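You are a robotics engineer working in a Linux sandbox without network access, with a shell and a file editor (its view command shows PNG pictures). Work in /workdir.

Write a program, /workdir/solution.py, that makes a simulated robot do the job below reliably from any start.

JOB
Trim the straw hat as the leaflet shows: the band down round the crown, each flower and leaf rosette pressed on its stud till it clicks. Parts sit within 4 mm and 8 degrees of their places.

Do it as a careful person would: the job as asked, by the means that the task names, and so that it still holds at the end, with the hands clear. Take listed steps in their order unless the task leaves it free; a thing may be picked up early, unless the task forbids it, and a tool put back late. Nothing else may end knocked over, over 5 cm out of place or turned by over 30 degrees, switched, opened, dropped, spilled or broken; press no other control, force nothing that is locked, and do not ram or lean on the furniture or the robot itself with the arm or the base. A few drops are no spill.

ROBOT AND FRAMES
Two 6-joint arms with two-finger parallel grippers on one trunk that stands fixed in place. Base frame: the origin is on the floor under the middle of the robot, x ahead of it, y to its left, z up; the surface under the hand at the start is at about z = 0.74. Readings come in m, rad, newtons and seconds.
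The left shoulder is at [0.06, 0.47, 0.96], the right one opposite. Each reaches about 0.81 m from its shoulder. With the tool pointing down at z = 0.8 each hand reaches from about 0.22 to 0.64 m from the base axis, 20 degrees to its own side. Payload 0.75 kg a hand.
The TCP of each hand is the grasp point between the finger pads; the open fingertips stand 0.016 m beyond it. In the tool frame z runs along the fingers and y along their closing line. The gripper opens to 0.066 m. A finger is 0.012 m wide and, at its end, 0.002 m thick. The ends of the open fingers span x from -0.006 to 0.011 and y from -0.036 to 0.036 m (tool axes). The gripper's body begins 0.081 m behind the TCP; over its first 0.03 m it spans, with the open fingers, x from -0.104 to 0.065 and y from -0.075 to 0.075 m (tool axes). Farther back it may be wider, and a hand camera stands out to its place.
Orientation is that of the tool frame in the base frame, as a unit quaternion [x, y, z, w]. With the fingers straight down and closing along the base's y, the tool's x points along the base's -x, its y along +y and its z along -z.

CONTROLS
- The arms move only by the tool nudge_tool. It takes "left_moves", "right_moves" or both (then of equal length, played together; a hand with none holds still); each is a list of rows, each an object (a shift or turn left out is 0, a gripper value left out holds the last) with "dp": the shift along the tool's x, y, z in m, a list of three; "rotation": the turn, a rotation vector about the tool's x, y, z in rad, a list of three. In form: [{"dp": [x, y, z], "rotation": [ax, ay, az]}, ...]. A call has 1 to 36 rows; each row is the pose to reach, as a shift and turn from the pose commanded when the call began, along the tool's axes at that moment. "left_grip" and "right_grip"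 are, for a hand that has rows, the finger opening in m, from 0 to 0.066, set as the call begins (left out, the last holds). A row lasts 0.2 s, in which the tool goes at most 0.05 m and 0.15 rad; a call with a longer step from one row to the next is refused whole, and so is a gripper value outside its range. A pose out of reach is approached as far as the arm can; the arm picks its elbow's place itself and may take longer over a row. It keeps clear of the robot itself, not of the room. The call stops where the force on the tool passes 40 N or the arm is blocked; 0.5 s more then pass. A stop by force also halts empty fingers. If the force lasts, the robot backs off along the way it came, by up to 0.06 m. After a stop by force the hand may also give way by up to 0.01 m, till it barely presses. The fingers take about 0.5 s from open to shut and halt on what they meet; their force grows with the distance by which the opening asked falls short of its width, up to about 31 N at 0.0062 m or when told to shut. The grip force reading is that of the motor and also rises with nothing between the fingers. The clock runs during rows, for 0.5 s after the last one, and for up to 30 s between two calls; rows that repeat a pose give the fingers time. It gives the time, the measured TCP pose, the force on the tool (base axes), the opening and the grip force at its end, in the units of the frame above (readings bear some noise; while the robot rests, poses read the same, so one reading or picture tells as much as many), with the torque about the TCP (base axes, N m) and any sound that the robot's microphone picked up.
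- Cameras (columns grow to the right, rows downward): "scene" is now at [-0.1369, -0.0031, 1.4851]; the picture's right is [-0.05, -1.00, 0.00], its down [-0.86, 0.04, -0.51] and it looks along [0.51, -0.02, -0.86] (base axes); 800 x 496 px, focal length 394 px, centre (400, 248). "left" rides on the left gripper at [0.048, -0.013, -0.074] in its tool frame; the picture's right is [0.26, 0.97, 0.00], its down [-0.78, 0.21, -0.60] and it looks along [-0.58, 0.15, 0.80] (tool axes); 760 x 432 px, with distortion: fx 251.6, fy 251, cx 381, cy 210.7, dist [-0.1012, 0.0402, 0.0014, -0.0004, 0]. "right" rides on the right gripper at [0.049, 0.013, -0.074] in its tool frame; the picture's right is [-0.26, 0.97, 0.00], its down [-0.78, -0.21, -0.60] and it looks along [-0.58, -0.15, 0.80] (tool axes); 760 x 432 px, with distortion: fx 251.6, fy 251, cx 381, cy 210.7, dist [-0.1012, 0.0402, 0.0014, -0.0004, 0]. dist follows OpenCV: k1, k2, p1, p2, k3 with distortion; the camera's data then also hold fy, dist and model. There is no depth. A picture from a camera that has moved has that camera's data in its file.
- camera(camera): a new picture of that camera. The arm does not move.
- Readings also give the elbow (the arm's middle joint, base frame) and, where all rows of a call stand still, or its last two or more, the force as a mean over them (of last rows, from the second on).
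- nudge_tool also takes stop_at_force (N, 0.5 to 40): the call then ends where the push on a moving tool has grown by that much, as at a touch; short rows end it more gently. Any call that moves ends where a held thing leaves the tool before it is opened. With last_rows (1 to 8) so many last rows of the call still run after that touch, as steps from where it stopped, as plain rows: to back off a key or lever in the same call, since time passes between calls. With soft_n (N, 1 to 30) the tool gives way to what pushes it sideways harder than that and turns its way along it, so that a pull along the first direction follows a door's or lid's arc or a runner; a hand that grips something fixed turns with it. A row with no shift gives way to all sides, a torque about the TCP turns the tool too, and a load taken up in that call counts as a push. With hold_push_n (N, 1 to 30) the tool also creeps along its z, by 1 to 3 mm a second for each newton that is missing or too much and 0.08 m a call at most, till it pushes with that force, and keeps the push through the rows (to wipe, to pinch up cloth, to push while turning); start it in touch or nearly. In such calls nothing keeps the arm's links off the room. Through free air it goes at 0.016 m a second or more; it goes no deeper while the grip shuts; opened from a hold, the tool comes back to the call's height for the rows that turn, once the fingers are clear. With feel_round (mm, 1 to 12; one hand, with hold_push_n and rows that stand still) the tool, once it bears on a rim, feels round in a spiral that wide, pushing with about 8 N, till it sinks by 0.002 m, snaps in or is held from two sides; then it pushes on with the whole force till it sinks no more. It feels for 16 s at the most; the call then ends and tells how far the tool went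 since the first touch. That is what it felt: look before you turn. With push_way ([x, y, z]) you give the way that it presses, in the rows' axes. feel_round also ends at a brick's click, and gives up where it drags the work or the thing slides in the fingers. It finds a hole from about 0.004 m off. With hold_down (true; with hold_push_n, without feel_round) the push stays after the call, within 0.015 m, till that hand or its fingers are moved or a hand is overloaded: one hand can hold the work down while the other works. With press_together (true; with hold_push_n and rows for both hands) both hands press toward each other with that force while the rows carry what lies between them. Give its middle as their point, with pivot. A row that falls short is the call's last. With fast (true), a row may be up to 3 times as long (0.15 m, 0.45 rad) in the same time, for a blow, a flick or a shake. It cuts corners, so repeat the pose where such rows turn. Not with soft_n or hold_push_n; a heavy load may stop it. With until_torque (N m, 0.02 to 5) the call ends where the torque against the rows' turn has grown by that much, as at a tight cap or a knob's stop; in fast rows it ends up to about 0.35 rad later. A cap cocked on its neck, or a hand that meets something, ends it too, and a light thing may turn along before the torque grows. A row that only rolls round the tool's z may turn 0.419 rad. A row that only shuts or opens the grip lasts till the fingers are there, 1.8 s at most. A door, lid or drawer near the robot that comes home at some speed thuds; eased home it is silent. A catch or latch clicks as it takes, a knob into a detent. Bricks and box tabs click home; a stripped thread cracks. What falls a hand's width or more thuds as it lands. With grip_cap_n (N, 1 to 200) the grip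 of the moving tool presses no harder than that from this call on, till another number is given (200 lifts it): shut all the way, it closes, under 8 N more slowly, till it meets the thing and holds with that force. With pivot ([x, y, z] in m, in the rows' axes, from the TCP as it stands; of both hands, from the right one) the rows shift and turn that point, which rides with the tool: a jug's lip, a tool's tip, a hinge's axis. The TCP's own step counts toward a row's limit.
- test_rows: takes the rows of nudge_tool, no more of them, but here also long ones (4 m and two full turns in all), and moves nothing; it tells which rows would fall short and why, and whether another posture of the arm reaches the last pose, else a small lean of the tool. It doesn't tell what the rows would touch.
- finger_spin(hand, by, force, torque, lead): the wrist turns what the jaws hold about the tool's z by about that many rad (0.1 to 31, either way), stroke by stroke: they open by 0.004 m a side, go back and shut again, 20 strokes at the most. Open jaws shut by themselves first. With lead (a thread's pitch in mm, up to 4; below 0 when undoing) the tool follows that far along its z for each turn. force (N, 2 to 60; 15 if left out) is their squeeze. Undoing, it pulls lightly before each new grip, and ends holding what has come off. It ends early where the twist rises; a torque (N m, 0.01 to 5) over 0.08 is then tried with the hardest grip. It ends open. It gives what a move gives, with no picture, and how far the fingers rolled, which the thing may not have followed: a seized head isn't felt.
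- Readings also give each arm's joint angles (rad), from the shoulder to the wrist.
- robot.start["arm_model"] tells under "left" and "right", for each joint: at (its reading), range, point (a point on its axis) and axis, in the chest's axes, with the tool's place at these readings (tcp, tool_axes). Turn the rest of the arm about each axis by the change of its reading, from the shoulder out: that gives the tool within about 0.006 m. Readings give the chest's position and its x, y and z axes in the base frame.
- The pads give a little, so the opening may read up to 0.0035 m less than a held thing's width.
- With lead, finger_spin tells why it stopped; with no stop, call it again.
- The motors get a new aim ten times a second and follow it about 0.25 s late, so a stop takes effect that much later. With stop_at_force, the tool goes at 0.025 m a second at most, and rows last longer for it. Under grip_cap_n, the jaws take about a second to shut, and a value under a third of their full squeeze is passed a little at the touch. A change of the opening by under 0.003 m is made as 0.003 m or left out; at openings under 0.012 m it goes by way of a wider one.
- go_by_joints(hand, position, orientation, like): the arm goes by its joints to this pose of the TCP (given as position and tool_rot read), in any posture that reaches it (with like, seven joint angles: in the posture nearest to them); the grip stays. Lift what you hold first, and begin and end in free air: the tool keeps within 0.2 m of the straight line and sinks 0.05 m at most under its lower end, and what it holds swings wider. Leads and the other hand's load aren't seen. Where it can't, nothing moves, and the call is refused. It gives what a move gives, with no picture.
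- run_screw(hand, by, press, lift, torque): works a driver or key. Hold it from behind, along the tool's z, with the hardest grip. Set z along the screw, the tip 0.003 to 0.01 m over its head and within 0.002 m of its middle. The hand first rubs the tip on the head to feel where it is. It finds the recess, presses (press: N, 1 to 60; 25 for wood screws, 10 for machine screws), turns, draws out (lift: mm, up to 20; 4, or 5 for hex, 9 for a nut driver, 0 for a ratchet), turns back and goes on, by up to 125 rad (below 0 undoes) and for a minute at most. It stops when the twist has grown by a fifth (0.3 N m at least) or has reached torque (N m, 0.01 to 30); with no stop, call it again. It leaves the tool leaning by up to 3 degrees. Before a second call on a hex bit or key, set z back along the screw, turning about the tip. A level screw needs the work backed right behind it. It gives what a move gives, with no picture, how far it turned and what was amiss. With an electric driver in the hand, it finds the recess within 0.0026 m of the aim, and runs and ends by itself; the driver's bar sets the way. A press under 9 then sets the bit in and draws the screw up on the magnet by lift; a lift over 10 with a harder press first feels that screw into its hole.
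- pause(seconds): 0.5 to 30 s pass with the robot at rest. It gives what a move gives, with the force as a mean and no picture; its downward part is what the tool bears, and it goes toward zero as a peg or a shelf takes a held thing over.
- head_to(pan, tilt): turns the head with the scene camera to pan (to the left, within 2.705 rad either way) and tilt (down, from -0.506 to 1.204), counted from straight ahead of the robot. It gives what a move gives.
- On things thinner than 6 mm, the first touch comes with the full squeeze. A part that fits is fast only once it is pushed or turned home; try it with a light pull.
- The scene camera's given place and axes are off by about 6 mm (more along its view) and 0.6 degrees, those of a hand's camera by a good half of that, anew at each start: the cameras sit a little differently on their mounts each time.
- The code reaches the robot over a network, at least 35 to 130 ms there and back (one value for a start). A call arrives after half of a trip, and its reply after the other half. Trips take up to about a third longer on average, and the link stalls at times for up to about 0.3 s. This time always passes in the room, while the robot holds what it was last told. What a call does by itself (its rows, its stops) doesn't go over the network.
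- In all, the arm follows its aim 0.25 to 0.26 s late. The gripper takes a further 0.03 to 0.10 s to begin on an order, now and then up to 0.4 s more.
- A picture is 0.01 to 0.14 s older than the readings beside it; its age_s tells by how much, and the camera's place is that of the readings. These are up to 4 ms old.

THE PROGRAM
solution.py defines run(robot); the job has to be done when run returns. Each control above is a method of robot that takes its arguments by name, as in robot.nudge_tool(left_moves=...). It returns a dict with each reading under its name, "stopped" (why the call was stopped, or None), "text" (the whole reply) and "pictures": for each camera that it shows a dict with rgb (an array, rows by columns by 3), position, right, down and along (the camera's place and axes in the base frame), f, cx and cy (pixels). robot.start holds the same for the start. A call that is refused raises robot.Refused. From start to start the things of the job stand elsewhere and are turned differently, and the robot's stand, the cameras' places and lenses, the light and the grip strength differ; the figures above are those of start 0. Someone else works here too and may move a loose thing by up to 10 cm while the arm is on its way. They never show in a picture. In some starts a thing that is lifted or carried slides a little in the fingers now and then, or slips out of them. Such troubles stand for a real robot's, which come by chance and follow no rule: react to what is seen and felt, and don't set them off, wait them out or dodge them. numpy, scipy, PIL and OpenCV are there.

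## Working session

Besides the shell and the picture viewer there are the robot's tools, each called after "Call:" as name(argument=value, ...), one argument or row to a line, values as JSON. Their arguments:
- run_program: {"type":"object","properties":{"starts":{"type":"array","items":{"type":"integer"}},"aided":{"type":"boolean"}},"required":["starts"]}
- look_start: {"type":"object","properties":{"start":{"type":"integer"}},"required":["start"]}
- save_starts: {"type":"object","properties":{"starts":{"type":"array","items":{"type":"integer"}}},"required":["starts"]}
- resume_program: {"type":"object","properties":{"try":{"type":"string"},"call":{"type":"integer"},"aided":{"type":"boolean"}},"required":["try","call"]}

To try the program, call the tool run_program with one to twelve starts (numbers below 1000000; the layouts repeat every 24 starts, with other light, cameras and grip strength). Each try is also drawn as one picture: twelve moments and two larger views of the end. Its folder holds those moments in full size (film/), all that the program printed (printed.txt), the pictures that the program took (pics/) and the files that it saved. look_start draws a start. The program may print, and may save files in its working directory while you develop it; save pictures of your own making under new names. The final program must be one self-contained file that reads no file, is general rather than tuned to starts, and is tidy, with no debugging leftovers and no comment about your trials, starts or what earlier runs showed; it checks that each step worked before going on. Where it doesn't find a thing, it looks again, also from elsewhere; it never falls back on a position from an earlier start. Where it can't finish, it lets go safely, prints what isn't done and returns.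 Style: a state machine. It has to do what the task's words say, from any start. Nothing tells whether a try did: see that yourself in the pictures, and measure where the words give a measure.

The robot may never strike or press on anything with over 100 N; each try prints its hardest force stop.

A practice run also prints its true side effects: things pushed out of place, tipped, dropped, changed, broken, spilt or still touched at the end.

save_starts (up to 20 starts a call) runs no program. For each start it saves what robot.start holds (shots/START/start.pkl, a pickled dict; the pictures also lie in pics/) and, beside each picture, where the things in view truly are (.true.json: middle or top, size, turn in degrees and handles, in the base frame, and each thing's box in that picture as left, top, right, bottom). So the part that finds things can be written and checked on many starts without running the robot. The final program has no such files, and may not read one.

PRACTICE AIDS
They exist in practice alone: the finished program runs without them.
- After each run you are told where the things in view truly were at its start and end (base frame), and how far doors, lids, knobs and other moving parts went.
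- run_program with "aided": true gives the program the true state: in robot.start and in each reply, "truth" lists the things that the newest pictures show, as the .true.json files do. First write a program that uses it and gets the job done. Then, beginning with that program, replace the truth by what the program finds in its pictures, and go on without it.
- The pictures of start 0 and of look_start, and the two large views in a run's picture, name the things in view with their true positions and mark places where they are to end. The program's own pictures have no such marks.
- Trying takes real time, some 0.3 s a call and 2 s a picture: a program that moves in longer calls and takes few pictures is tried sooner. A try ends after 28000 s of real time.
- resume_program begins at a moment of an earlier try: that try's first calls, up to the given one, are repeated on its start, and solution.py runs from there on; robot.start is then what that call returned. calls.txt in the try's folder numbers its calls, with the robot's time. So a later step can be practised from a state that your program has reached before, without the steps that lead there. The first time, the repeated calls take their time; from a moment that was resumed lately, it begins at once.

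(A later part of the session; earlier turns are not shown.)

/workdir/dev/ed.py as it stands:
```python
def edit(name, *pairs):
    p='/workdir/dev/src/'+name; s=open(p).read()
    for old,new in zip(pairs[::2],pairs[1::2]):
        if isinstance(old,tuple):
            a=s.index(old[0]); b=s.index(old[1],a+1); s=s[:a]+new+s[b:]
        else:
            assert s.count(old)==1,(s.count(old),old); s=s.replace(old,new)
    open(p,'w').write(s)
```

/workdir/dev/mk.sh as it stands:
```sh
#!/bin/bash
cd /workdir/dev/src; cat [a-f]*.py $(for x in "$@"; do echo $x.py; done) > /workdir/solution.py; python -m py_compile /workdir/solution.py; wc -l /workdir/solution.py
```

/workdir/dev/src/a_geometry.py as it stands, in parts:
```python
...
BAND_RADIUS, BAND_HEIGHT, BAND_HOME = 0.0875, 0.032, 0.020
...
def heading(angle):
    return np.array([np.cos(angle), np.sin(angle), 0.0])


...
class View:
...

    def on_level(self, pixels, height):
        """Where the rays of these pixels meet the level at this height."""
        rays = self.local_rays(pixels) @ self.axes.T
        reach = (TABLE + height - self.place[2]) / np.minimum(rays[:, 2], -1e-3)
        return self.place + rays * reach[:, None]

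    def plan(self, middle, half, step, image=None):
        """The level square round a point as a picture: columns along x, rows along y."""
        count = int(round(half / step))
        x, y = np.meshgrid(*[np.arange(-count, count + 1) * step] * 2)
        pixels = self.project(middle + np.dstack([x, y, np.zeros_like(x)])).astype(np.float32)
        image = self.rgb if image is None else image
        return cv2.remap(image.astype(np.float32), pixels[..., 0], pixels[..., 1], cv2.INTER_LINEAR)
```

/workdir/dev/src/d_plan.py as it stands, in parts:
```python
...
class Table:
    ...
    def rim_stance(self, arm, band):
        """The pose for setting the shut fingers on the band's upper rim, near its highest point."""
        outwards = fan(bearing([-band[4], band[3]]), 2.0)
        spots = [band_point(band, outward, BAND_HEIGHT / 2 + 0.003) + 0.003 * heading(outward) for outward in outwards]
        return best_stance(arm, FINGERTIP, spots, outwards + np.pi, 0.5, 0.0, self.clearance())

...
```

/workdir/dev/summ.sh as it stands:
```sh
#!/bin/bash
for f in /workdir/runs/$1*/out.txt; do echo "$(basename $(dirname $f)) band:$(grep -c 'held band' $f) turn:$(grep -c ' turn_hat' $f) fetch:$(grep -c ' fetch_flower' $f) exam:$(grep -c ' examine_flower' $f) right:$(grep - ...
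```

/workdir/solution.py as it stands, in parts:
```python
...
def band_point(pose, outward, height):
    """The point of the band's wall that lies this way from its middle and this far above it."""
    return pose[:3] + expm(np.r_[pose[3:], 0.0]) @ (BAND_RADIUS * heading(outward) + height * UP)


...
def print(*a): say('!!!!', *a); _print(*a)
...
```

```bash
cd /workdir/runs; rm -rf */pics; /workdir/dev/summ.sh 034; grep -h -A2 "press_top\|push_band" 034_*/out.txt | grep -v "^--\|fetch_flower" | sed 's/  */ /g' | cut -c1-100 | head -34; cd ../dev; ./mk.sh; awk 'length>120{print FNR}' ../solution.py; python - <<'E'
import ast,re,collections
s=open('/workdir/solution.py').read(); t=ast.parse(s)
words=collections.Counter(re.findall(r'[A-Za-z_]\w*',s))
names=[n.name for n in ast.walk(t) if isinstance(n,(ast.FunctionDef,ast.ClassDef))]
names+=[n.id for n in ast.walk(t) if isinstance(n,ast.Name) and isinstance(n.ctx,ast.Store)]
names+=[a.asname or a.name for n in ast.walk(t) if isinstance(n,(ast.Import,ast.ImportFrom)) for a in n.names]
print('once:',sorted({n for n in names if words[n]==1}))
for f in ast.walk(t):
    if isinstance(f,ast.FunctionDef):
        st={n.id for n in ast.walk(f) if isinstance(n,ast.Name) and isinstance(n.ctx,ast.Store)}|{a.arg for a in f.args.args}
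        ld={n.id for n in ast.walk(f) if isinstance(n,ast.Name) and isinstance(n.ctx,ast.Load)}
        if st-ld-{'_','self'}: print(f.name,st-ld-{'_','self'})
print(re.findall(r'truth|open\(|pickle|print\(',s))
E
```

```text
034_start271 band:5 turn:0 fetch:6 exam:0 right:0 setdown:0 touch:13 top:4 push:1 survey:0 holdbad:0 trouble:1
034_start274 band:5 turn:0 fetch:7 exam:1 right:0 setdown:0 touch:12 top:4 push:1 survey:0 holdbad:0 trouble:1
t=292 call=182 pic=36 push_band
 touch [-0.4 1.6 33.4] push -1.6 F [-2.8 2. 1.2] dt 15 [ 36. 52. 65. 30. 54. -79.]
 press h 23.6 push 1.1 F [ 0.6 -0.8 0.7] 0.0
t=425 call=252 pic=44 press_top
 touch [-0.1 -0.6 41.8] push 1.4 F [-0.4 0.6 3.5] click dt 8 [56. 47. 67. 0. 67. -2.]
t=506 call=297 pic=49 press_top
 touch [ 1.4 -1.6 29.6] push 1.1 F [-3.3 6.9 5.4] click dt 10 [62. 60. 45. -1. 57. -1.]
t=708 call=403 pic=59 press_top
 touch [-0.6 -0.6 37.5] push 1.6 F [ 1.1 -1. 6. ] click dt 9 [49. 48. 67. -1. 66. -1.]
t=867 call=487 pic=68 press_top
 touch [ 1.1 -1.8 30.1] push 5.4 F [-1.1 1.3 8.1] dt 12 [43. 43. 79. -1. 40. -1.]
 press h 29.0 push 8.4 F [ 0.1 0.1 11.3] click 0.0
t=304 call=180 pic=36 push_band
 touch [-0.3 0.7 34.1] push 0.4 F [-1.7 1.5 0.7] dt 18 [ 42. 42. 85. 30. 40. -69.]
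 press h 33.1 push 7.0 F [-0.1 0.1 9.8] 0.0
t=439 call=251 pic=44 press_top
 touch [ 1. 1.4 42.1] push 5.4 F [-1.2 -1.6 7.8] dt 18 [61. 41. 79. -3. 61. 7.]
 press h 41.1 push 8.1 F [-2. -2.7 11.4] click 0.0
t=531 call=302 pic=49 press_top
 touch [ 0.1 0.6 28. ] push 5.1 F [-0.6 -2. 9.2] dt 15 [63. 55. 54. -3. 72. 7.]
 press h 27.2 push 7.6 F [-0.9 -3.7 11.3] click 0.0
t=736 call=411 pic=64 press_top
 touch [-0. -0.3 37.2] push 3.2 F [-1.5 3.6 7.5] click dt 13 [53. 45. 73. -3. 65. -2.]
t=898 call=492 pic=73 press_top
 touch [ 0. -0.5 27.8] push 5.7 F [ 0.6 -0.5 8.1] dt 20 [41. 40. 85. -3. 57. 27.]
 press h 26.9 push 6.6 F [-0.3 -0.2 8.8] click 0.0
2074 /workdir/solution.py
once: ['on_level']
['print(', 'print(']
```

```bash
cd /workdir/dev; python - <<'E'
from ed import edit
edit('a_geometry.py',('    def on_level(','    def plan('),'')
edit('d_plan.py','''        spots = [band_point(band, outward, BAND_HEIGHT / 2 + 0.003) + 0.003 * heading(outward) for outward in outwards]
''','''        spots = [band_point(band, outward, BAND_HEIGHT / 2 + 0.003) + 0.0015 * heading(outward)
                 for outward in outwards]
''')
E
./mk.sh; cp ../solution.py solution_final1.py; grep -n "#" ../solution.py | grep -v -e "-----" | sed 's/.*#/#/' ; tail -22 ../solution.py; md5sum ../solution.py
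```

```text
2069 /workdir/solution.py
# Sizes in metres; heights count from the table top unless they name it.
# from here down the crown has its full width
# The kinds of flower in the leaflet's order, with their studs counted from the middle one.
# middle: that of the flower's widest part
# Expected errors of an arm's model: joint zeros, shift of its base, shift and turn of its
# tool, tilt of its base.
# N m per rad
# rad per row
# ---- readings
# ---- moving
# ---- seeing
# ---- going places
# ---- touching
# rail
# camera
# box
# wrist
# lowest: what lands first, in the tool frame
# how far above the middle of the band's wall the fingertips hold it
# no stud: onto the crown, to be taken anew
# the pose in which the held thing was taken up
# the underside of the held flower, in the tool frame
# how the chosen flower rests, once it has been examined
# nothing has turned the hat since its direction was taken
# ---- looking
# ---- taking and letting go
# ---- states: getting to know the table
# ---- states: deciding
# ---- states: the band
# it has caught on the crown's shoulder
# ---- states: turning the hat
# ---- states: a flower
# ---- states: ending
                arm.relax()
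                arm.grip(arm.gap + 0.012)
        self.origin = self.foot = None
        if not self.may_try(("recovery", self.band_on + len(self.seated)), 8):
            return self.finish
        if self.calibrated:
            return self.survey
        self.tries["survey"] += 1
        return self.prepare if self.may_try("calibration", 6) else self.finish

    def finish(self):
        for arm in self.arms:
            arm.park()

    def report(self):
        missing = [] if self.band_on else ["the band"]
        missing += [f"the {KIND_ON[stud].name} on stud {stud}" for stud in self.open_studs()]
        print("Not done: " + ", ".join(missing) if missing else "The hat is trimmed.")


def run(robot):
    Job(robot).run()
7f9f191bbf2353255647dc12d28043f2  ../solution.py
```

Call:
run_program(
  starts=[1008,1009,1010,1011,1012,1013,1014,1015,1016,1017,1018,1019],
)

```text
start 1008: the program ran to its end; ended at 1142 s after 643 calls; force stops 0; side effects: none; picture: runs/035_start1008/film.png
truly, at the start (base frame, m): straw hat middle [0.491, 0.004, 0.778], turned -92.0 degrees; blue hat band middle [0.394, 0.277, 0.756], turned -86.0 degrees; leaf rosette middle [0.39, -0.197, 0.752], turned 66.0 degrees; blue anemone middle [0.277, -0.413, 0.751], turned -39.0 degrees; pink hat rose middle [0.646, 0.352, 0.756], turned 0.0 degrees; white blossom middle [0.522, -0.412, 0.751], turned 106.0 degrees; red hat rose middle [0.488, -0.313, 0.758], turned -61.0 degrees; white blossom middle [0.295, -0.125, 0.751], turned 92.0 degrees; pink hat rose middle [0.443, -0.417, 0.756], turned 85.0 degrees; blue anemone middle [0.553, 0.244, 0.751], turned -76.0 degrees; leaf rosette middle [0.489, -0.231, 0.752], turned -108.0 degrees
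truly, at the end (base frame, m): straw hat middle [0.485, 0.007, 0.778], turned -93.0 degrees; blue hat band middle [0.486, 0.006, 0.76], turned -108.0 degrees; leaf rosette middle [0.549, 0.11, 0.757], turned 106.0 degrees; blue anemone middle [0.48, -0.113, 0.756], turned -55.0 degrees; pink hat rose middle [0.43, 0.113, 0.761], turned -69.0 degrees; white blossom middle [0.379, -0.049, 0.756], turned -163.0 degrees; red hat rose middle [0.365, 0.012, 0.763], turned -23.0 degrees; white blossom middle [0.384, 0.071, 0.756], turned 108.0 degrees; pink hat rose middle [0.421, -0.095, 0.761], turned -127.0 degrees; blue anemone middle [0.491, 0.126, 0.756], turned -103.0 degrees; leaf rosette middle [0.542, -0.1, 0.757], turned 9.0 degrees; drilled block middle [0.508, 0.855, 0.761], turned -90.0 degrees
The hat is trimmed.

start 1009: the program ran to its end; ended at 1164 s after 666 calls; force stops 0; side effects: none; picture: runs/035_start1009/film.png
truly, at the start (base frame, m): straw hat middle [0.501, -0.05, 0.778], turned -94.0 degrees; blue hat band middle [0.452, 0.25, 0.756], turned -91.0 degrees; leaf rosette middle [0.415, -0.323, 0.752], turned -99.0 degrees; blue anemone middle [0.526, -0.339, 0.751], turned 89.0 degrees; pink hat rose middle [0.584, 0.222, 0.756], turned -161.0 degrees; white blossom middle [0.444, -0.413, 0.751], turned -158.0 degrees; red hat rose middle [0.512, -0.261, 0.758], turned 55.0 degrees; white blossom middle [0.618, -0.257, 0.751], turned 135.0 degrees; pink hat rose middle [0.569, -0.431, 0.756], turned -165.0 degrees; blue anemone middle [0.695, 0.337, 0.751], turned 23.0 degrees; leaf rosette middle [0.374, -0.41, 0.752], turned 92.0 degrees
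truly, at the end (base frame, m): straw hat middle [0.462, -0.024, 0.778], turned -100.0 degrees; blue hat band middle [0.462, -0.023, 0.76], turned -88.0 degrees; leaf rosette middle [0.505, -0.134, 0.757], turned 59.0 degrees; blue anemone middle [0.442, -0.142, 0.756], turned -156.0 degrees; pink hat rose middle [0.42, 0.089, 0.761], turned 176.0 degrees; white blossom middle [0.37, 0.053, 0.756], turned 83.0 degrees; red hat rose middle [0.344, -0.003, 0.763], turned 72.0 degrees; white blossom middle [0.35, -0.065, 0.756], turned 154.0 degrees; pink hat rose middle [0.386, -0.116, 0.761], turned -41.0 degrees; blue anemone middle [0.482, 0.095, 0.756], turned -73.0 degrees; leaf rosette middle [0.537, 0.069, 0.757], turned 166.0 degrees
The hat is trimmed.

start 1010: the program ran to its end; ended at 1371 s after 772 calls; force stops 0; side effects: none; picture: runs/035_start1010/film.png
truly, at the start (base frame, m): straw hat middle [0.335, -0.044, 0.778], turned 178.0 degrees; blue hat band middle [0.363, 0.367, 0.756], turned 22.0 degrees; leaf rosette middle [0.332, -0.243, 0.752], turned -75.0 degrees; blue anemone middle [0.41, -0.239, 0.751], turned 3.0 degrees; pink hat rose middle [0.358, 0.175, 0.756], turned -115.0 degrees; white blossom middle [0.543, -0.409, 0.751], turned 159.0 degrees; red hat rose middle [0.257, -0.266, 0.758], turned 68.0 degrees; white blossom middle [0.46, -0.308, 0.751], turned 137.0 degrees; pink hat rose middle [0.386, -0.417, 0.756], turned 93.0 degrees; blue anemone middle [0.534, 0.238, 0.751], turned 135.0 degrees; leaf rosette middle [0.317, -0.406, 0.752], turned -108.0 degrees; leaflet middle [0.689, -0.057, 0.873], turned -86.0 degrees
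truly, at the end (base frame, m): straw hat middle [0.423, 0.014, 0.778], turned -110.0 degrees; blue hat band middle [0.422, 0.015, 0.76], turned 55.0 degrees; leaf rosette middle [0.444, -0.103, 0.757], turned 64.0 degrees; blue anemone middle [0.382, -0.099, 0.756], turned 127.0 degrees; pink hat rose middle [0.403, 0.132, 0.761], turned -100.0 degrees; white blossom middle [0.305, -0.006, 0.756], turned -116.0 degrees; red hat rose middle [0.31, 0.055, 0.763], turned -89.0 degrees; white blossom middle [0.346, 0.106, 0.756], turned -154.0 degrees; pink hat rose middle [0.331, -0.063, 0.761], turned 14.0 degrees; blue anemone middle [0.464, 0.127, 0.756], turned 82.0 degrees; leaf rosette middle [0.514, 0.092, 0.757], turned 140.0 degrees; drilled block middle [0.458, 0.855, 0.761], turned -90.0 degrees; large orange ribbon reel middle [0.728, -0.458, 0.753], turned -70.0 degrees; black stock box middle [0.728, 0.402, 0.769], turned -93.0 degrees
The hat is trimmed.

start 1011: the program ran to its end; ended at 1113 s after 642 calls; force stops 0; side effects: none; picture: runs/035_start1011/film.png
truly, at the start (base frame, m): straw hat middle [0.492, -0.03, 0.778], turned -92.0 degrees; blue hat band middle [0.379, 0.278, 0.756], turned 96.0 degrees; leaf rosette middle [0.312, -0.266, 0.752], turned -136.0 degrees; blue anemone middle [0.518, -0.349, 0.751], turned 101.0 degrees; pink hat rose middle [0.554, 0.22, 0.756], turned -72.0 degrees; white blossom middle [0.385, -0.493, 0.751], turned 2.0 degrees; red hat rose middle [0.306, -0.35, 0.758], turned -110.0 degrees; white blossom middle [0.497, -0.47, 0.751], turned 25.0 degrees; pink hat rose middle [0.578, -0.253, 0.756], turned 84.0 degrees; blue anemone middle [0.594, 0.382, 0.751], turned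 -136.0 degrees; leaf rosette middle [0.429, -0.23, 0.752], turned -117.0 degrees
truly, at the end (base frame, m): straw hat middle [0.456, 0.004, 0.778], turned -102.0 degrees; blue hat band middle [0.455, 0.005, 0.76], turned 67.0 degrees; leaf rosette middle [0.536, 0.092, 0.757], turned -90.0 degrees; blue anemone middle [0.431, -0.113, 0.756], turned -128.0 degrees; pink hat rose middle [0.419, 0.118, 0.761], turned -96.0 degrees; white blossom middle [0.367, 0.084, 0.756], turned 124.0 degrees; red hat rose middle [0.338, 0.029, 0.763], turned -67.0 degrees; white blossom middle [0.342, -0.033, 0.756], turned 122.0 degrees; pink hat rose middle [0.376, -0.085, 0.761], turned 178.0 degrees; blue anemone middle [0.481, 0.122, 0.756], turned 172.0 degrees; leaf rosette middle [0.495, -0.11, 0.757], turned -2.0 degrees
The hat is trimmed.

start 1012: the program ran to its end; ended at 1012 s after 583 calls; force stops 0; side effects: none; picture: runs/035_start1012/film.png
truly, at the start (base frame, m): straw hat middle [0.5, -0.019, 0.778], turned -91.0 degrees; blue hat band middle [0.466, 0.271, 0.756], turned 86.0 degrees; leaf rosette middle [0.383, -0.443, 0.752], turned -60.0 degrees; blue anemone middle [0.642, -0.36, 0.751], turned -151.0 degrees; pink hat rose middle [0.66, 0.224, 0.756], turned -13.0 degrees; white blossom middle [0.543, -0.296, 0.751], turned 56.0 degrees; red hat rose middle [0.513, -0.397, 0.758], turned -81.0 degrees; white blossom middle [0.389, -0.279, 0.751], turned -94.0 degrees; pink hat rose middle [0.547, -0.216, 0.756], turned -98.0 degrees; blue anemone middle [0.676, 0.34, 0.751], turned 139.0 degrees; leaf rosette middle [0.472, -0.249, 0.752], turned 156.0 degrees; drilled block middle [0.608, 0.855, 0.761],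 turned -90.0 degrees
truly, at the end (base frame, m): straw hat middle [0.495, -0.019, 0.778], turned -90.0 degrees; blue hat band middle [0.494, -0.019, 0.76], turned 67.0 degrees; leaf rosette middle [0.556, 0.085, 0.757], turned 24.0 degrees; blue anemone middle [0.494, -0.139, 0.756], turned -33.0 degrees; pink hat rose middle [0.435, 0.085, 0.761], turned -69.0 degrees; white blossom middle [0.391, -0.079, 0.756], turned 138.0 degrees; red hat rose middle [0.375, -0.019, 0.763], turned -29.0 degrees; white blossom middle [0.391, 0.041, 0.756], turned -64.0 degrees; pink hat rose middle [0.435, -0.123, 0.761], turned 3.0 degrees; blue anemone middle [0.495, 0.101, 0.756], turned 61.0 degrees; leaf rosette middle [0.555, -0.125, 0.757], turned -64.0 degrees
The hat is trimmed.

start 1013: the program ran to its end; ended at 1206 s after 653 calls; force stops 0; side effects: none; picture: runs/035_start1013/film.png
truly, at the start (base frame, m): straw hat middle [0.432, -0.125, 0.778], turned -89.0 degrees; blue hat band middle [0.369, 0.214, 0.756], turned 173.0 degrees; leaf rosette middle [0.588, -0.431, 0.752], turned -48.0 degrees; blue anemone middle [0.341, -0.537, 0.751], turned 85.0 degrees; pink hat rose middle [0.641, 0.254, 0.756], turned 166.0 degrees; white blossom middle [0.391, -0.45, 0.751], turned -91.0 degrees; red hat rose middle [0.469, -0.463, 0.758], turned -48.0 degrees; white blossom middle [0.317, -0.441, 0.751], turned -55.0 degrees; pink hat rose middle [0.333, -0.337, 0.756], turned 161.0 degrees; blue anemone middle [0.653, 0.136, 0.751], turned -16.0 degrees; leaf rosette middle [0.465, -0.359, 0.752], turned -76.0 degrees
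truly, at the end (base frame, m): straw hat middle [0.443, -0.003, 0.778], turned -88.0 degrees; blue hat band middle [0.444, -0.002, 0.76], turned -167.0 degrees; leaf rosette middle [0.507, -0.103, 0.757], turned 109.0 degrees; blue anemone middle [0.448, -0.123, 0.756], turned -91.0 degrees; pink hat rose middle [0.38, 0.099, 0.761], turned 90.0 degrees; white blossom middle [0.337, 0.053, 0.756], turned -32.0 degrees; red hat rose middle [0.323, -0.007, 0.763], turned 14.0 degrees; white blossom middle [0.342, -0.067, 0.756], turned 73.0 degrees; pink hat rose middle [0.387, -0.109, 0.761], turned -54.0 degrees; blue anemone middle [0.439, 0.117, 0.756], turned -73.0 degrees; leaf rosette middle [0.501, 0.102, 0.757], turned -42.0 degrees; drilled block middle [0.508, 0.755, 0.761], turned -90.0 degrees
The hat is trimmed.

start 1014: the program ran to its end; ended at 1254 s after 699 calls; force stops 0; side effects: none; picture: runs/035_start1014/film.png
truly, at the start (base frame, m): straw hat middle [0.507, -0.008, 0.778], turned -93.0 degrees; blue hat band middle [0.436, 0.296, 0.756], turned -78.0 degrees; leaf rosette middle [0.577, -0.364, 0.752], turned 82.0 degrees; blue anemone middle [0.539, -0.22, 0.751], turned 60.0 degrees; pink hat rose middle [0.646, 0.247, 0.756], turned -29.0 degrees; white blossom middle [0.537, -0.297, 0.751], turned -75.0 degrees; red hat rose middle [0.514, -0.467, 0.758], turned 71.0 degrees; white blossom middle [0.388, -0.21, 0.751], turned 85.0 degrees; pink hat rose middle [0.621, -0.224, 0.756], turned -111.0 degrees; blue anemone middle [0.609, 0.401, 0.751], turned -33.0 degrees; leaf rosette middle [0.376, -0.34, 0.752], turned -104.0 degrees
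truly, at the end (base frame, m): straw hat middle [0.479, 0.012, 0.778], turned -105.0 degrees; blue hat band middle [0.479, 0.012, 0.76], turned -114.0 degrees; leaf rosette middle [0.508, -0.105, 0.757], turned -146.0 degrees; blue anemone middle [0.447, -0.104, 0.756], turned 155.0 degrees; pink hat rose middle [0.449, 0.128, 0.761], turned -103.0 degrees; white blossom middle [0.363, -0.018, 0.756], turned -19.0 degrees; red hat rose middle [0.364, 0.044, 0.763], turned 116.0 degrees; white blossom middle [0.395, 0.097, 0.756], turned 138.0 degrees; pink hat rose middle [0.394, -0.072, 0.761], turned -60.0 degrees; blue anemone middle [0.511, 0.127, 0.756], turned -90.0 degrees; leaf rosette middle [0.567, 0.096, 0.757], turned -10.0 degrees
The hat is trimmed.

start 1015: the program ran to its end; ended at 1005 s after 577 calls; force stops 0; side effects: none; picture: runs/035_start1015/film.png
truly, at the start (base frame, m): straw hat middle [0.472, -0.034, 0.778], turned -91.0 degrees; blue hat band middle [0.438, 0.252, 0.756], turned -95.0 degrees; leaf rosette middle [0.698, -0.331, 0.752], turned 103.0 degrees; blue anemone middle [0.38, -0.234, 0.751], turned 140.0 degrees; pink hat rose middle [0.61, 0.193, 0.756], turned 105.0 degrees; white blossom middle [0.457, -0.41, 0.751], turned -38.0 degrees; red hat rose middle [0.555, -0.41, 0.758], turned -160.0 degrees; white blossom middle [0.63, -0.242, 0.751], turned -43.0 degrees; pink hat rose middle [0.31, -0.384, 0.756], turned 109.0 degrees; blue anemone middle [0.59, 0.384, 0.751], turned -37.0 degrees; leaf rosette middle [0.48, -0.278, 0.752], turned -167.0 degrees
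truly, at the end (base frame, m): straw hat middle [0.468, -0.028, 0.778], turned -91.0 degrees; blue hat band middle [0.467, -0.027, 0.76], turned -113.0 degrees; leaf rosette middle [0.525, -0.134, 0.757], turned -150.0 degrees; blue anemone middle [0.466, -0.148, 0.756], turned -100.0 degrees; pink hat rose middle [0.409, 0.076, 0.761], turned 43.0 degrees; white blossom middle [0.364, 0.033, 0.756], turned 3.0 degrees; red hat rose middle [0.348, -0.027, 0.763], turned -116.0 degrees; white blossom middle [0.363, -0.087, 0.756], turned -16.0 degrees; pink hat rose middle [0.406, -0.131, 0.761], turned -92.0 degrees; blue anemone middle [0.469, 0.092, 0.756], turned -88.0 degrees; leaf rosette middle [0.528, 0.074, 0.757], turned -128.0 degrees
The hat is trimmed.

start 1016: the program ran to its end; ended at 1102 s after 621 calls; force stops 0; side effects: none; picture: runs/035_start1016/film.png
truly, at the start (base frame, m): straw hat middle [0.415, -0.028, 0.778], turned -94.0 degrees; blue hat band middle [0.332, 0.304, 0.756], turned -74.0 degrees; leaf rosette middle [0.297, -0.388, 0.752], turned -118.0 degrees; blue anemone middle [0.388, -0.429, 0.751], turned -165.0 degrees; pink hat rose middle [0.49, 0.271, 0.756], turned -113.0 degrees; white blossom middle [0.607, -0.301, 0.751], turned -121.0 degrees; red hat rose middle [0.314, -0.249, 0.758], turned 70.0 degrees; white blossom middle [0.468, -0.274, 0.751], turned -28.0 degrees; pink hat rose middle [0.374, -0.327, 0.756], turned 38.0 degrees; blue anemone middle [0.648, 0.23, 0.751], turned -128.0 degrees; leaf rosette middle [0.5, -0.376, 0.752], turned 106.0 degrees; leaflet middle [0.755, -0.039, 0.873], turned -92.0 degrees
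truly, at the end (base frame, m): straw hat middle [0.414, -0.028, 0.778], turned -95.0 degrees; blue hat band middle [0.415, -0.027, 0.76], turned 150.0 degrees; leaf rosette middle [0.483, 0.069, 0.757], turned -77.0 degrees; blue anemone middle [0.404, -0.148, 0.756], turned 1.0 degrees; pink hat rose middle [0.363, 0.08, 0.761], turned -131.0 degrees; white blossom middle [0.315, 0.04, 0.756], turned -143.0 degrees; red hat rose middle [0.294, -0.018, 0.763], turned -68.0 degrees; white blossom middle [0.306, -0.08, 0.756], turned 44.0 degrees; pink hat rose middle [0.346, -0.127, 0.761], turned 178.0 degrees; blue anemone middle [0.424, 0.091, 0.756], turned 171.0 degrees; leaf rosette middle [0.465, -0.138, 0.757], turned -91.0 degrees; drilled block middle [0.508, 0.855, 0.761], turned -90.0 degrees
The hat is trimmed.

start 1017: the program ran to its end; ended at 1387 s after 742 calls; force stops 0; side effects: none; picture: runs/035_start1017/film.png
truly, at the start (base frame, m): straw hat middle [0.397, -0.051, 0.778], turned -177.0 degrees; blue hat band middle [0.318, 0.264, 0.756], turned -101.0 degrees; leaf rosette middle [0.46, -0.288, 0.752], turned 144.0 degrees; blue anemone middle [0.423, -0.525, 0.751], turned -147.0 degrees; pink hat rose middle [0.516, 0.173, 0.756], turned 69.0 degrees; white blossom middle [0.225, -0.459, 0.751], turned 78.0 degrees; red hat rose middle [0.292, -0.37, 0.758], turned 82.0 degrees; white blossom middle [0.317, -0.276, 0.751], turned -66.0 degrees; pink hat rose middle [0.394, -0.383, 0.756], turned -26.0 degrees; blue anemone middle [0.512, 0.294, 0.751], turned 145.0 degrees; leaf rosette middle [0.343, -0.528, 0.752], turned 12.0 degrees; leaflet middle [0.694, -0.127, 0.873], turned -91.0 degrees
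truly, at the end (base frame, m): straw hat middle [0.439, -0.041, 0.778], turned -98.0 degrees; blue hat band middle [0.439, -0.041, 0.76], turned -138.0 degrees; leaf rosette middle [0.485, -0.153, 0.757], turned -77.0 degrees; blue anemone middle [0.423, -0.16, 0.756], turned 23.0 degrees; pink hat rose middle [0.393, 0.07, 0.761], turned 57.0 degrees; white blossom middle [0.328, -0.087, 0.756], turned -49.0 degrees; red hat rose middle [0.32, -0.025, 0.763], turned -36.0 degrees; white blossom middle [0.344, 0.032, 0.756], turned -58.0 degrees; pink hat rose middle [0.366, -0.136, 0.761], turned 137.0 degrees; blue anemone middle [0.455, 0.078, 0.756], turned 121.0 degrees; leaf rosette middle [0.512, 0.056, 0.757], turned 87.0 degrees; drilled block middle [0.458, 0.805, 0.761], turned -90.0 degrees; large orange ribbon reel middle [0.728, -0.508, 0.753], turned -70.0 degrees
The hat is trimmed.

start 1018: the program ran to its end; ended at 1067 s after 575 calls; force stops 0; side effects: none; picture: runs/035_start1018/film.png
truly, at the start (base frame, m): straw hat middle [0.425, -0.042, 0.778], turned -90.0 degrees; blue hat band middle [0.428, 0.359, 0.756], turned -175.0 degrees; leaf rosette middle [0.372, -0.39, 0.752], turned 137.0 degrees; blue anemone middle [0.386, -0.259, 0.751], turned -134.0 degrees; pink hat rose middle [0.569, 0.279, 0.756], turned 177.0 degrees; white blossom middle [0.584, -0.401, 0.751], turned -40.0 degrees; red hat rose middle [0.462, -0.32, 0.758], turned 104.0 degrees; white blossom middle [0.251, -0.269, 0.751], turned -12.0 degrees; pink hat rose middle [0.473, -0.251, 0.756], turned -71.0 degrees; blue anemone middle [0.369, 0.22, 0.751], turned -21.0 degrees; leaf rosette middle [0.564, -0.283, 0.752],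 turned -148.0 degrees; leaflet middle [0.737, -0.146, 0.873], turned -91.0 degrees
truly, at the end (base frame, m): straw hat middle [0.423, -0.04, 0.778], turned -91.0 degrees; blue hat band middle [0.423, -0.039, 0.76], turned 153.0 degrees; leaf rosette middle [0.482, 0.063, 0.757], turned -168.0 degrees; blue anemone middle [0.421, -0.16, 0.756], turned -10.0 degrees; pink hat rose middle [0.364, 0.065, 0.761], turned 147.0 degrees; white blossom middle [0.32, 0.021, 0.756], turned -48.0 degrees; red hat rose middle [0.303, -0.038, 0.763], turned 24.0 degrees; white blossom middle [0.318, -0.099, 0.756], turned -110.0 degrees; pink hat rose middle [0.362, -0.143, 0.761], turned 58.0 degrees; blue anemone middle [0.424, 0.08, 0.756], turned -22.0 degrees; leaf rosette middle [0.483, -0.145, 0.757], turned -9.0 degrees; drilled block middle [0.508, 0.855, 0.761], turned -90.0 degrees
The hat is trimmed.

start 1019: the program ran to its end; ended at 1378 s after 784 calls; force stops 0; side effects: none; picture: runs/035_start1019/film.png
truly, at the start (base frame, m): straw hat middle [0.419, -0.024, 0.778], turned -2.0 degrees; blue hat band middle [0.354, 0.256, 0.756], turned 108.0 degrees; leaf rosette middle [0.281, -0.384, 0.752], turned 103.0 degrees; blue anemone middle [0.447, -0.238, 0.751], turned -120.0 degrees; pink hat rose middle [0.54, 0.373, 0.756], turned -130.0 degrees; white blossom middle [0.374, -0.249, 0.751], turned -66.0 degrees; red hat rose middle [0.668, -0.425, 0.758], turned 127.0 degrees; white blossom middle [0.25, -0.245, 0.751], turned 64.0 degrees; pink hat rose middle [0.528, -0.229, 0.756], turned -117.0 degrees; blue anemone middle [0.566, 0.233, 0.751], turned 148.0 degrees; leaf rosette middle [0.56, -0.421, 0.752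], turned -49.0 degrees; leaflet middle [0.745, 0.059, 0.873], turned -95.0 degrees
truly, at the end (base frame, m): straw hat middle [0.472, -0.026, 0.778], turned -87.0 degrees; blue hat band middle [0.471, -0.026, 0.76], turned -64.0 degrees; leaf rosette middle [0.529, 0.08, 0.757], turned -11.0 degrees; blue anemone middle [0.479, -0.146, 0.756], turned 3.0 degrees; pink hat rose middle [0.407, 0.074, 0.761], turned -98.0 degrees; white blossom middle [0.365, 0.028, 0.756], turned -78.0 degrees; red hat rose middle [0.353, -0.033, 0.763], turned 136.0 degrees; white blossom middle [0.372, -0.092, 0.756], turned -5.0 degrees; pink hat rose middle [0.418, -0.133, 0.761], turned -22.0 degrees; blue anemone middle [0.466, 0.093, 0.756], turned 128.0 degrees; leaf rosette middle [0.537, -0.125, 0.757], turned 107.0 degrees; drilled block middle [0.508, 0.855, 0.761], turned -90.0 degrees
The hat is trimmed.
```

```bash
cd /workdir; md5sum solution.py dev/solution_final1.py; rm -rf runs/035_*/pics; cat > dev/check.py <<'E'
import sys, numpy as np
# per line: start | hat x y yaw | band x y z | parts as letter x y z (mm)
STUDS={'R':(0,),'W':(-1,1),'P':(-2,2),'B':(-3,3),'L':(-4,4)}; Z={'R':763,'W':756,'P':761,'B':756,'L':757}
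for line in sys.stdin:
    s,hat,band,*parts=[p.split() for p in line.split('|')]
    hx,hy,yaw=map(float,hat); b=np.array(band,float); used=[]; err=[]; dz=[]
    for k,*p in parts:
        p=np.array(p,float)
        e,i=min((np.hypot(p[0]-hx-120*np.cos(a),p[1]-hy-120*np.sin(a)),i) for i in STUDS[k] for a in [np.radians(yaw-90+30*i)])
        used.append(i); err.append(e); dz.append(abs(p[2]-Z[k]))
    be=np.linalg.norm(b-[hx,hy,760])
    print(s[0],'band off %.1f'%be,'worst flower off %.1f'%max(err),'height off %.0f'%max(dz),'OK' if sorted(used)==list(range(-4,5)) and max(err)<4 and max(dz)<=1 and be<4 else 'FAIL')
E
python dev/check.py <<'E'
1008|485 7 -93|486 6 760|L 549 110 757|B 480 -113 756|P 430 113 761|W 379 -49 756|R 365 12 763|W 384 71 756|P 421 -95 761|B 491 126 756|L 542 -100 757
1009|462 -24 -100|462 -23 760|L 505 -134 757|B 442 -142 756|P 420 89 761|W 370 53 756|R 344 -3 763|W 350 -65 756|P 386 -116 761|B 482 95 756|L 537 69 757
1010|423 14 -110|422 15 760|L 444 -103 757|B 382 -99 756|P 403 132 761|W 305 -6 756|R 310 55 763|W 346 106 756|P 331 -63 761|B 464 127 756|L 514 92 757
1011|456 4 -102|455 5 760|L 536 92 757|B 431 -113 756|P 419 118 761|W 367 84 756|R 338 29 763|W 342 -33 756|P 376 -85 761|B 481 122 756|L 495 -110 757
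1012|495 -19 -90|494 -19 760|L 556 85 757|B 494 -139 756|P 435 85 761|W 391 -79 756|R 375 -19 763|W 391 41 756|P 435 -123 761|B 495 101 756|L 555 -125 757
1013|443 -3 -88|444 -2 760|L 507 -103 757|B 448 -123 756|P 380 99 761|W 337 53 756|R 323 -7 763|W 342 -67 756|P 387 -109 761|B 439 117 756|L 501 102 757
1014|479 12 -105|479 12 760|L 508 -105 757|B 447 -104 756|P 449 128 761|W 363 -18 756|R 364 44 763|W 395 97 756|P 394 -72 761|B 511 127 756|L 567 96 757
1015|468 -28 -91|467 -27 760|L 525 -134 757|B 466 -148 756|P 409 76 761|W 364 33 756|R 348 -27 763|W 363 -87 756|P 406 -131 761|B 469 92 756|L 528 74 757
1016|414 -28 -95|415 -27 760|L 483 69 757|B 404 -148 756|P 363 80 761|W 315 40 756|R 294 -18 763|W 306 -80 756|P 346 -127 761|B 424 91 756|L 465 -138 757
1017|439 -41 -98|439 -41 760|L 485 -153 757|B 423 -160 756|P 393 70 761|W 328 -87 756|R 320 -25 763|W 344 32 756|P 366 -136 761|B 455 78 756|L 512 56 757
1018|423 -40 -91|423 -39 760|L 482 63 757|B 421 -160 756|P 364 65 761|W 320 21 756|R 303 -38 763|W 318 -99 756|P 362 -143 761|B 424 80 756|L 483 -145 757
1019|472 -26 -87|471 -26 760|L 529 80 757|B 479 -146 756|P 407 74 761|W 365 28 756|R 353 -33 763|W 372 -92 756|P 418 -133 761|B 466 93 756|L 537 -125 757
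E
```

```text
7f9f191bbf2353255647dc12d28043f2  solution.py
7f9f191bbf2353255647dc12d28043f2  dev/solution_final1.py
1008 band off 1.4 worst flower off 2.7 height off 0 OK
1009 band off 1.0 worst flower off 3.4 height off 0 OK
1010 band off 1.4 worst flower off 1.3 height off 0 OK
1011 band off 1.4 worst flower off 1.9 height off 0 OK
1012 band off 1.0 worst flower off 2.1 height off 0 OK
1013 band off 1.4 worst flower off 1.9 height off 0 OK
1014 band off 0.0 worst flower off 3.3 height off 0 OK
1015 band off 1.4 worst flower off 2.0 height off 0 OK
1016 band off 1.4 worst flower off 1.5 height off 0 OK
1017 band off 0.0 worst flower off 2.6 height off 0 OK
1018 band off 1.0 worst flower off 2.8 height off 0 OK
1019 band off 1.0 worst flower off 2.7 height off 0 OK
```

View /workdir/runs/035_start1010/film.png

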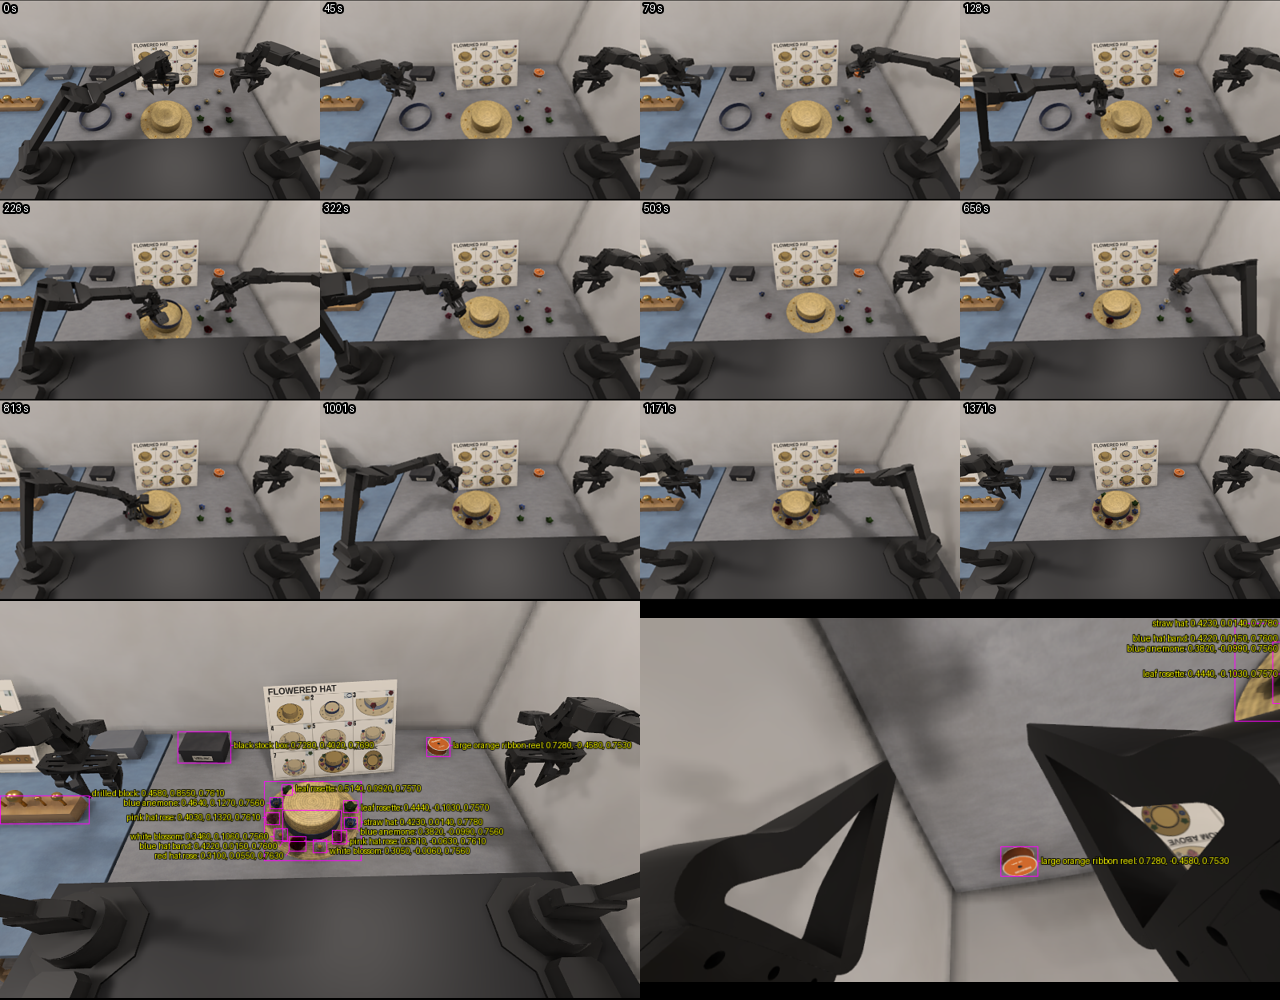

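```bash
cd /workdir && md5sum solution.py dev/solution_final1.py && wc -l solution.py && df -h . | tail -1 && ls runs | tail -14 && cat dev/check.py
```

```text
7f9f191bbf2353255647dc12d28043f2  solution.py
7f9f191bbf2353255647dc12d28043f2  dev/solution_final1.py
2069 solution.py
/dev/vda        252G  5.4G   76G   7% /
034_start271
034_start274
035_start1008
035_start1009
035_start1010
035_start1011
035_start1012
035_start1013
035_start1014
035_start1015
035_start1016
035_start1017
035_start1018
035_start1019
import sys, numpy as np
# per line: start | hat x y yaw | band x y z | parts as letter x y z (mm)
STUDS={'R':(0,),'W':(-1,1),'P':(-2,2),'B':(-3,3),'L':(-4,4)}; Z={'R':763,'W':756,'P':761,'B':756,'L':757}
for line in sys.stdin:
    s,hat,band,*parts=[p.split() for p in line.split('|')]
    hx,hy,yaw=map(float,hat); b=np.array(band,float); used=[]; err=[]; dz=[]
    for k,*p in parts:
        p=np.array(p,float)
        e,i=min((np.hypot(p[0]-hx-120*np.cos(a),p[1]-hy-120*np.sin(a)),i) for i in STUDS[k] for a in [np.radians(yaw-90+30*i)])
        used.append(i); err.append(e); dz.append(abs(p[2]-Z[k]))
    be=np.linalg.norm(b-[hx,hy,760])
    print(s[0],'band off %.1f'%be,'worst flower off %.1f'%max(err),'height off %.0f'%max(dz),'OK' if sorted(used)==list(range(-4,5)) and max(err)<4 and max(dz)<=1 and be<4 else 'FAIL')
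```

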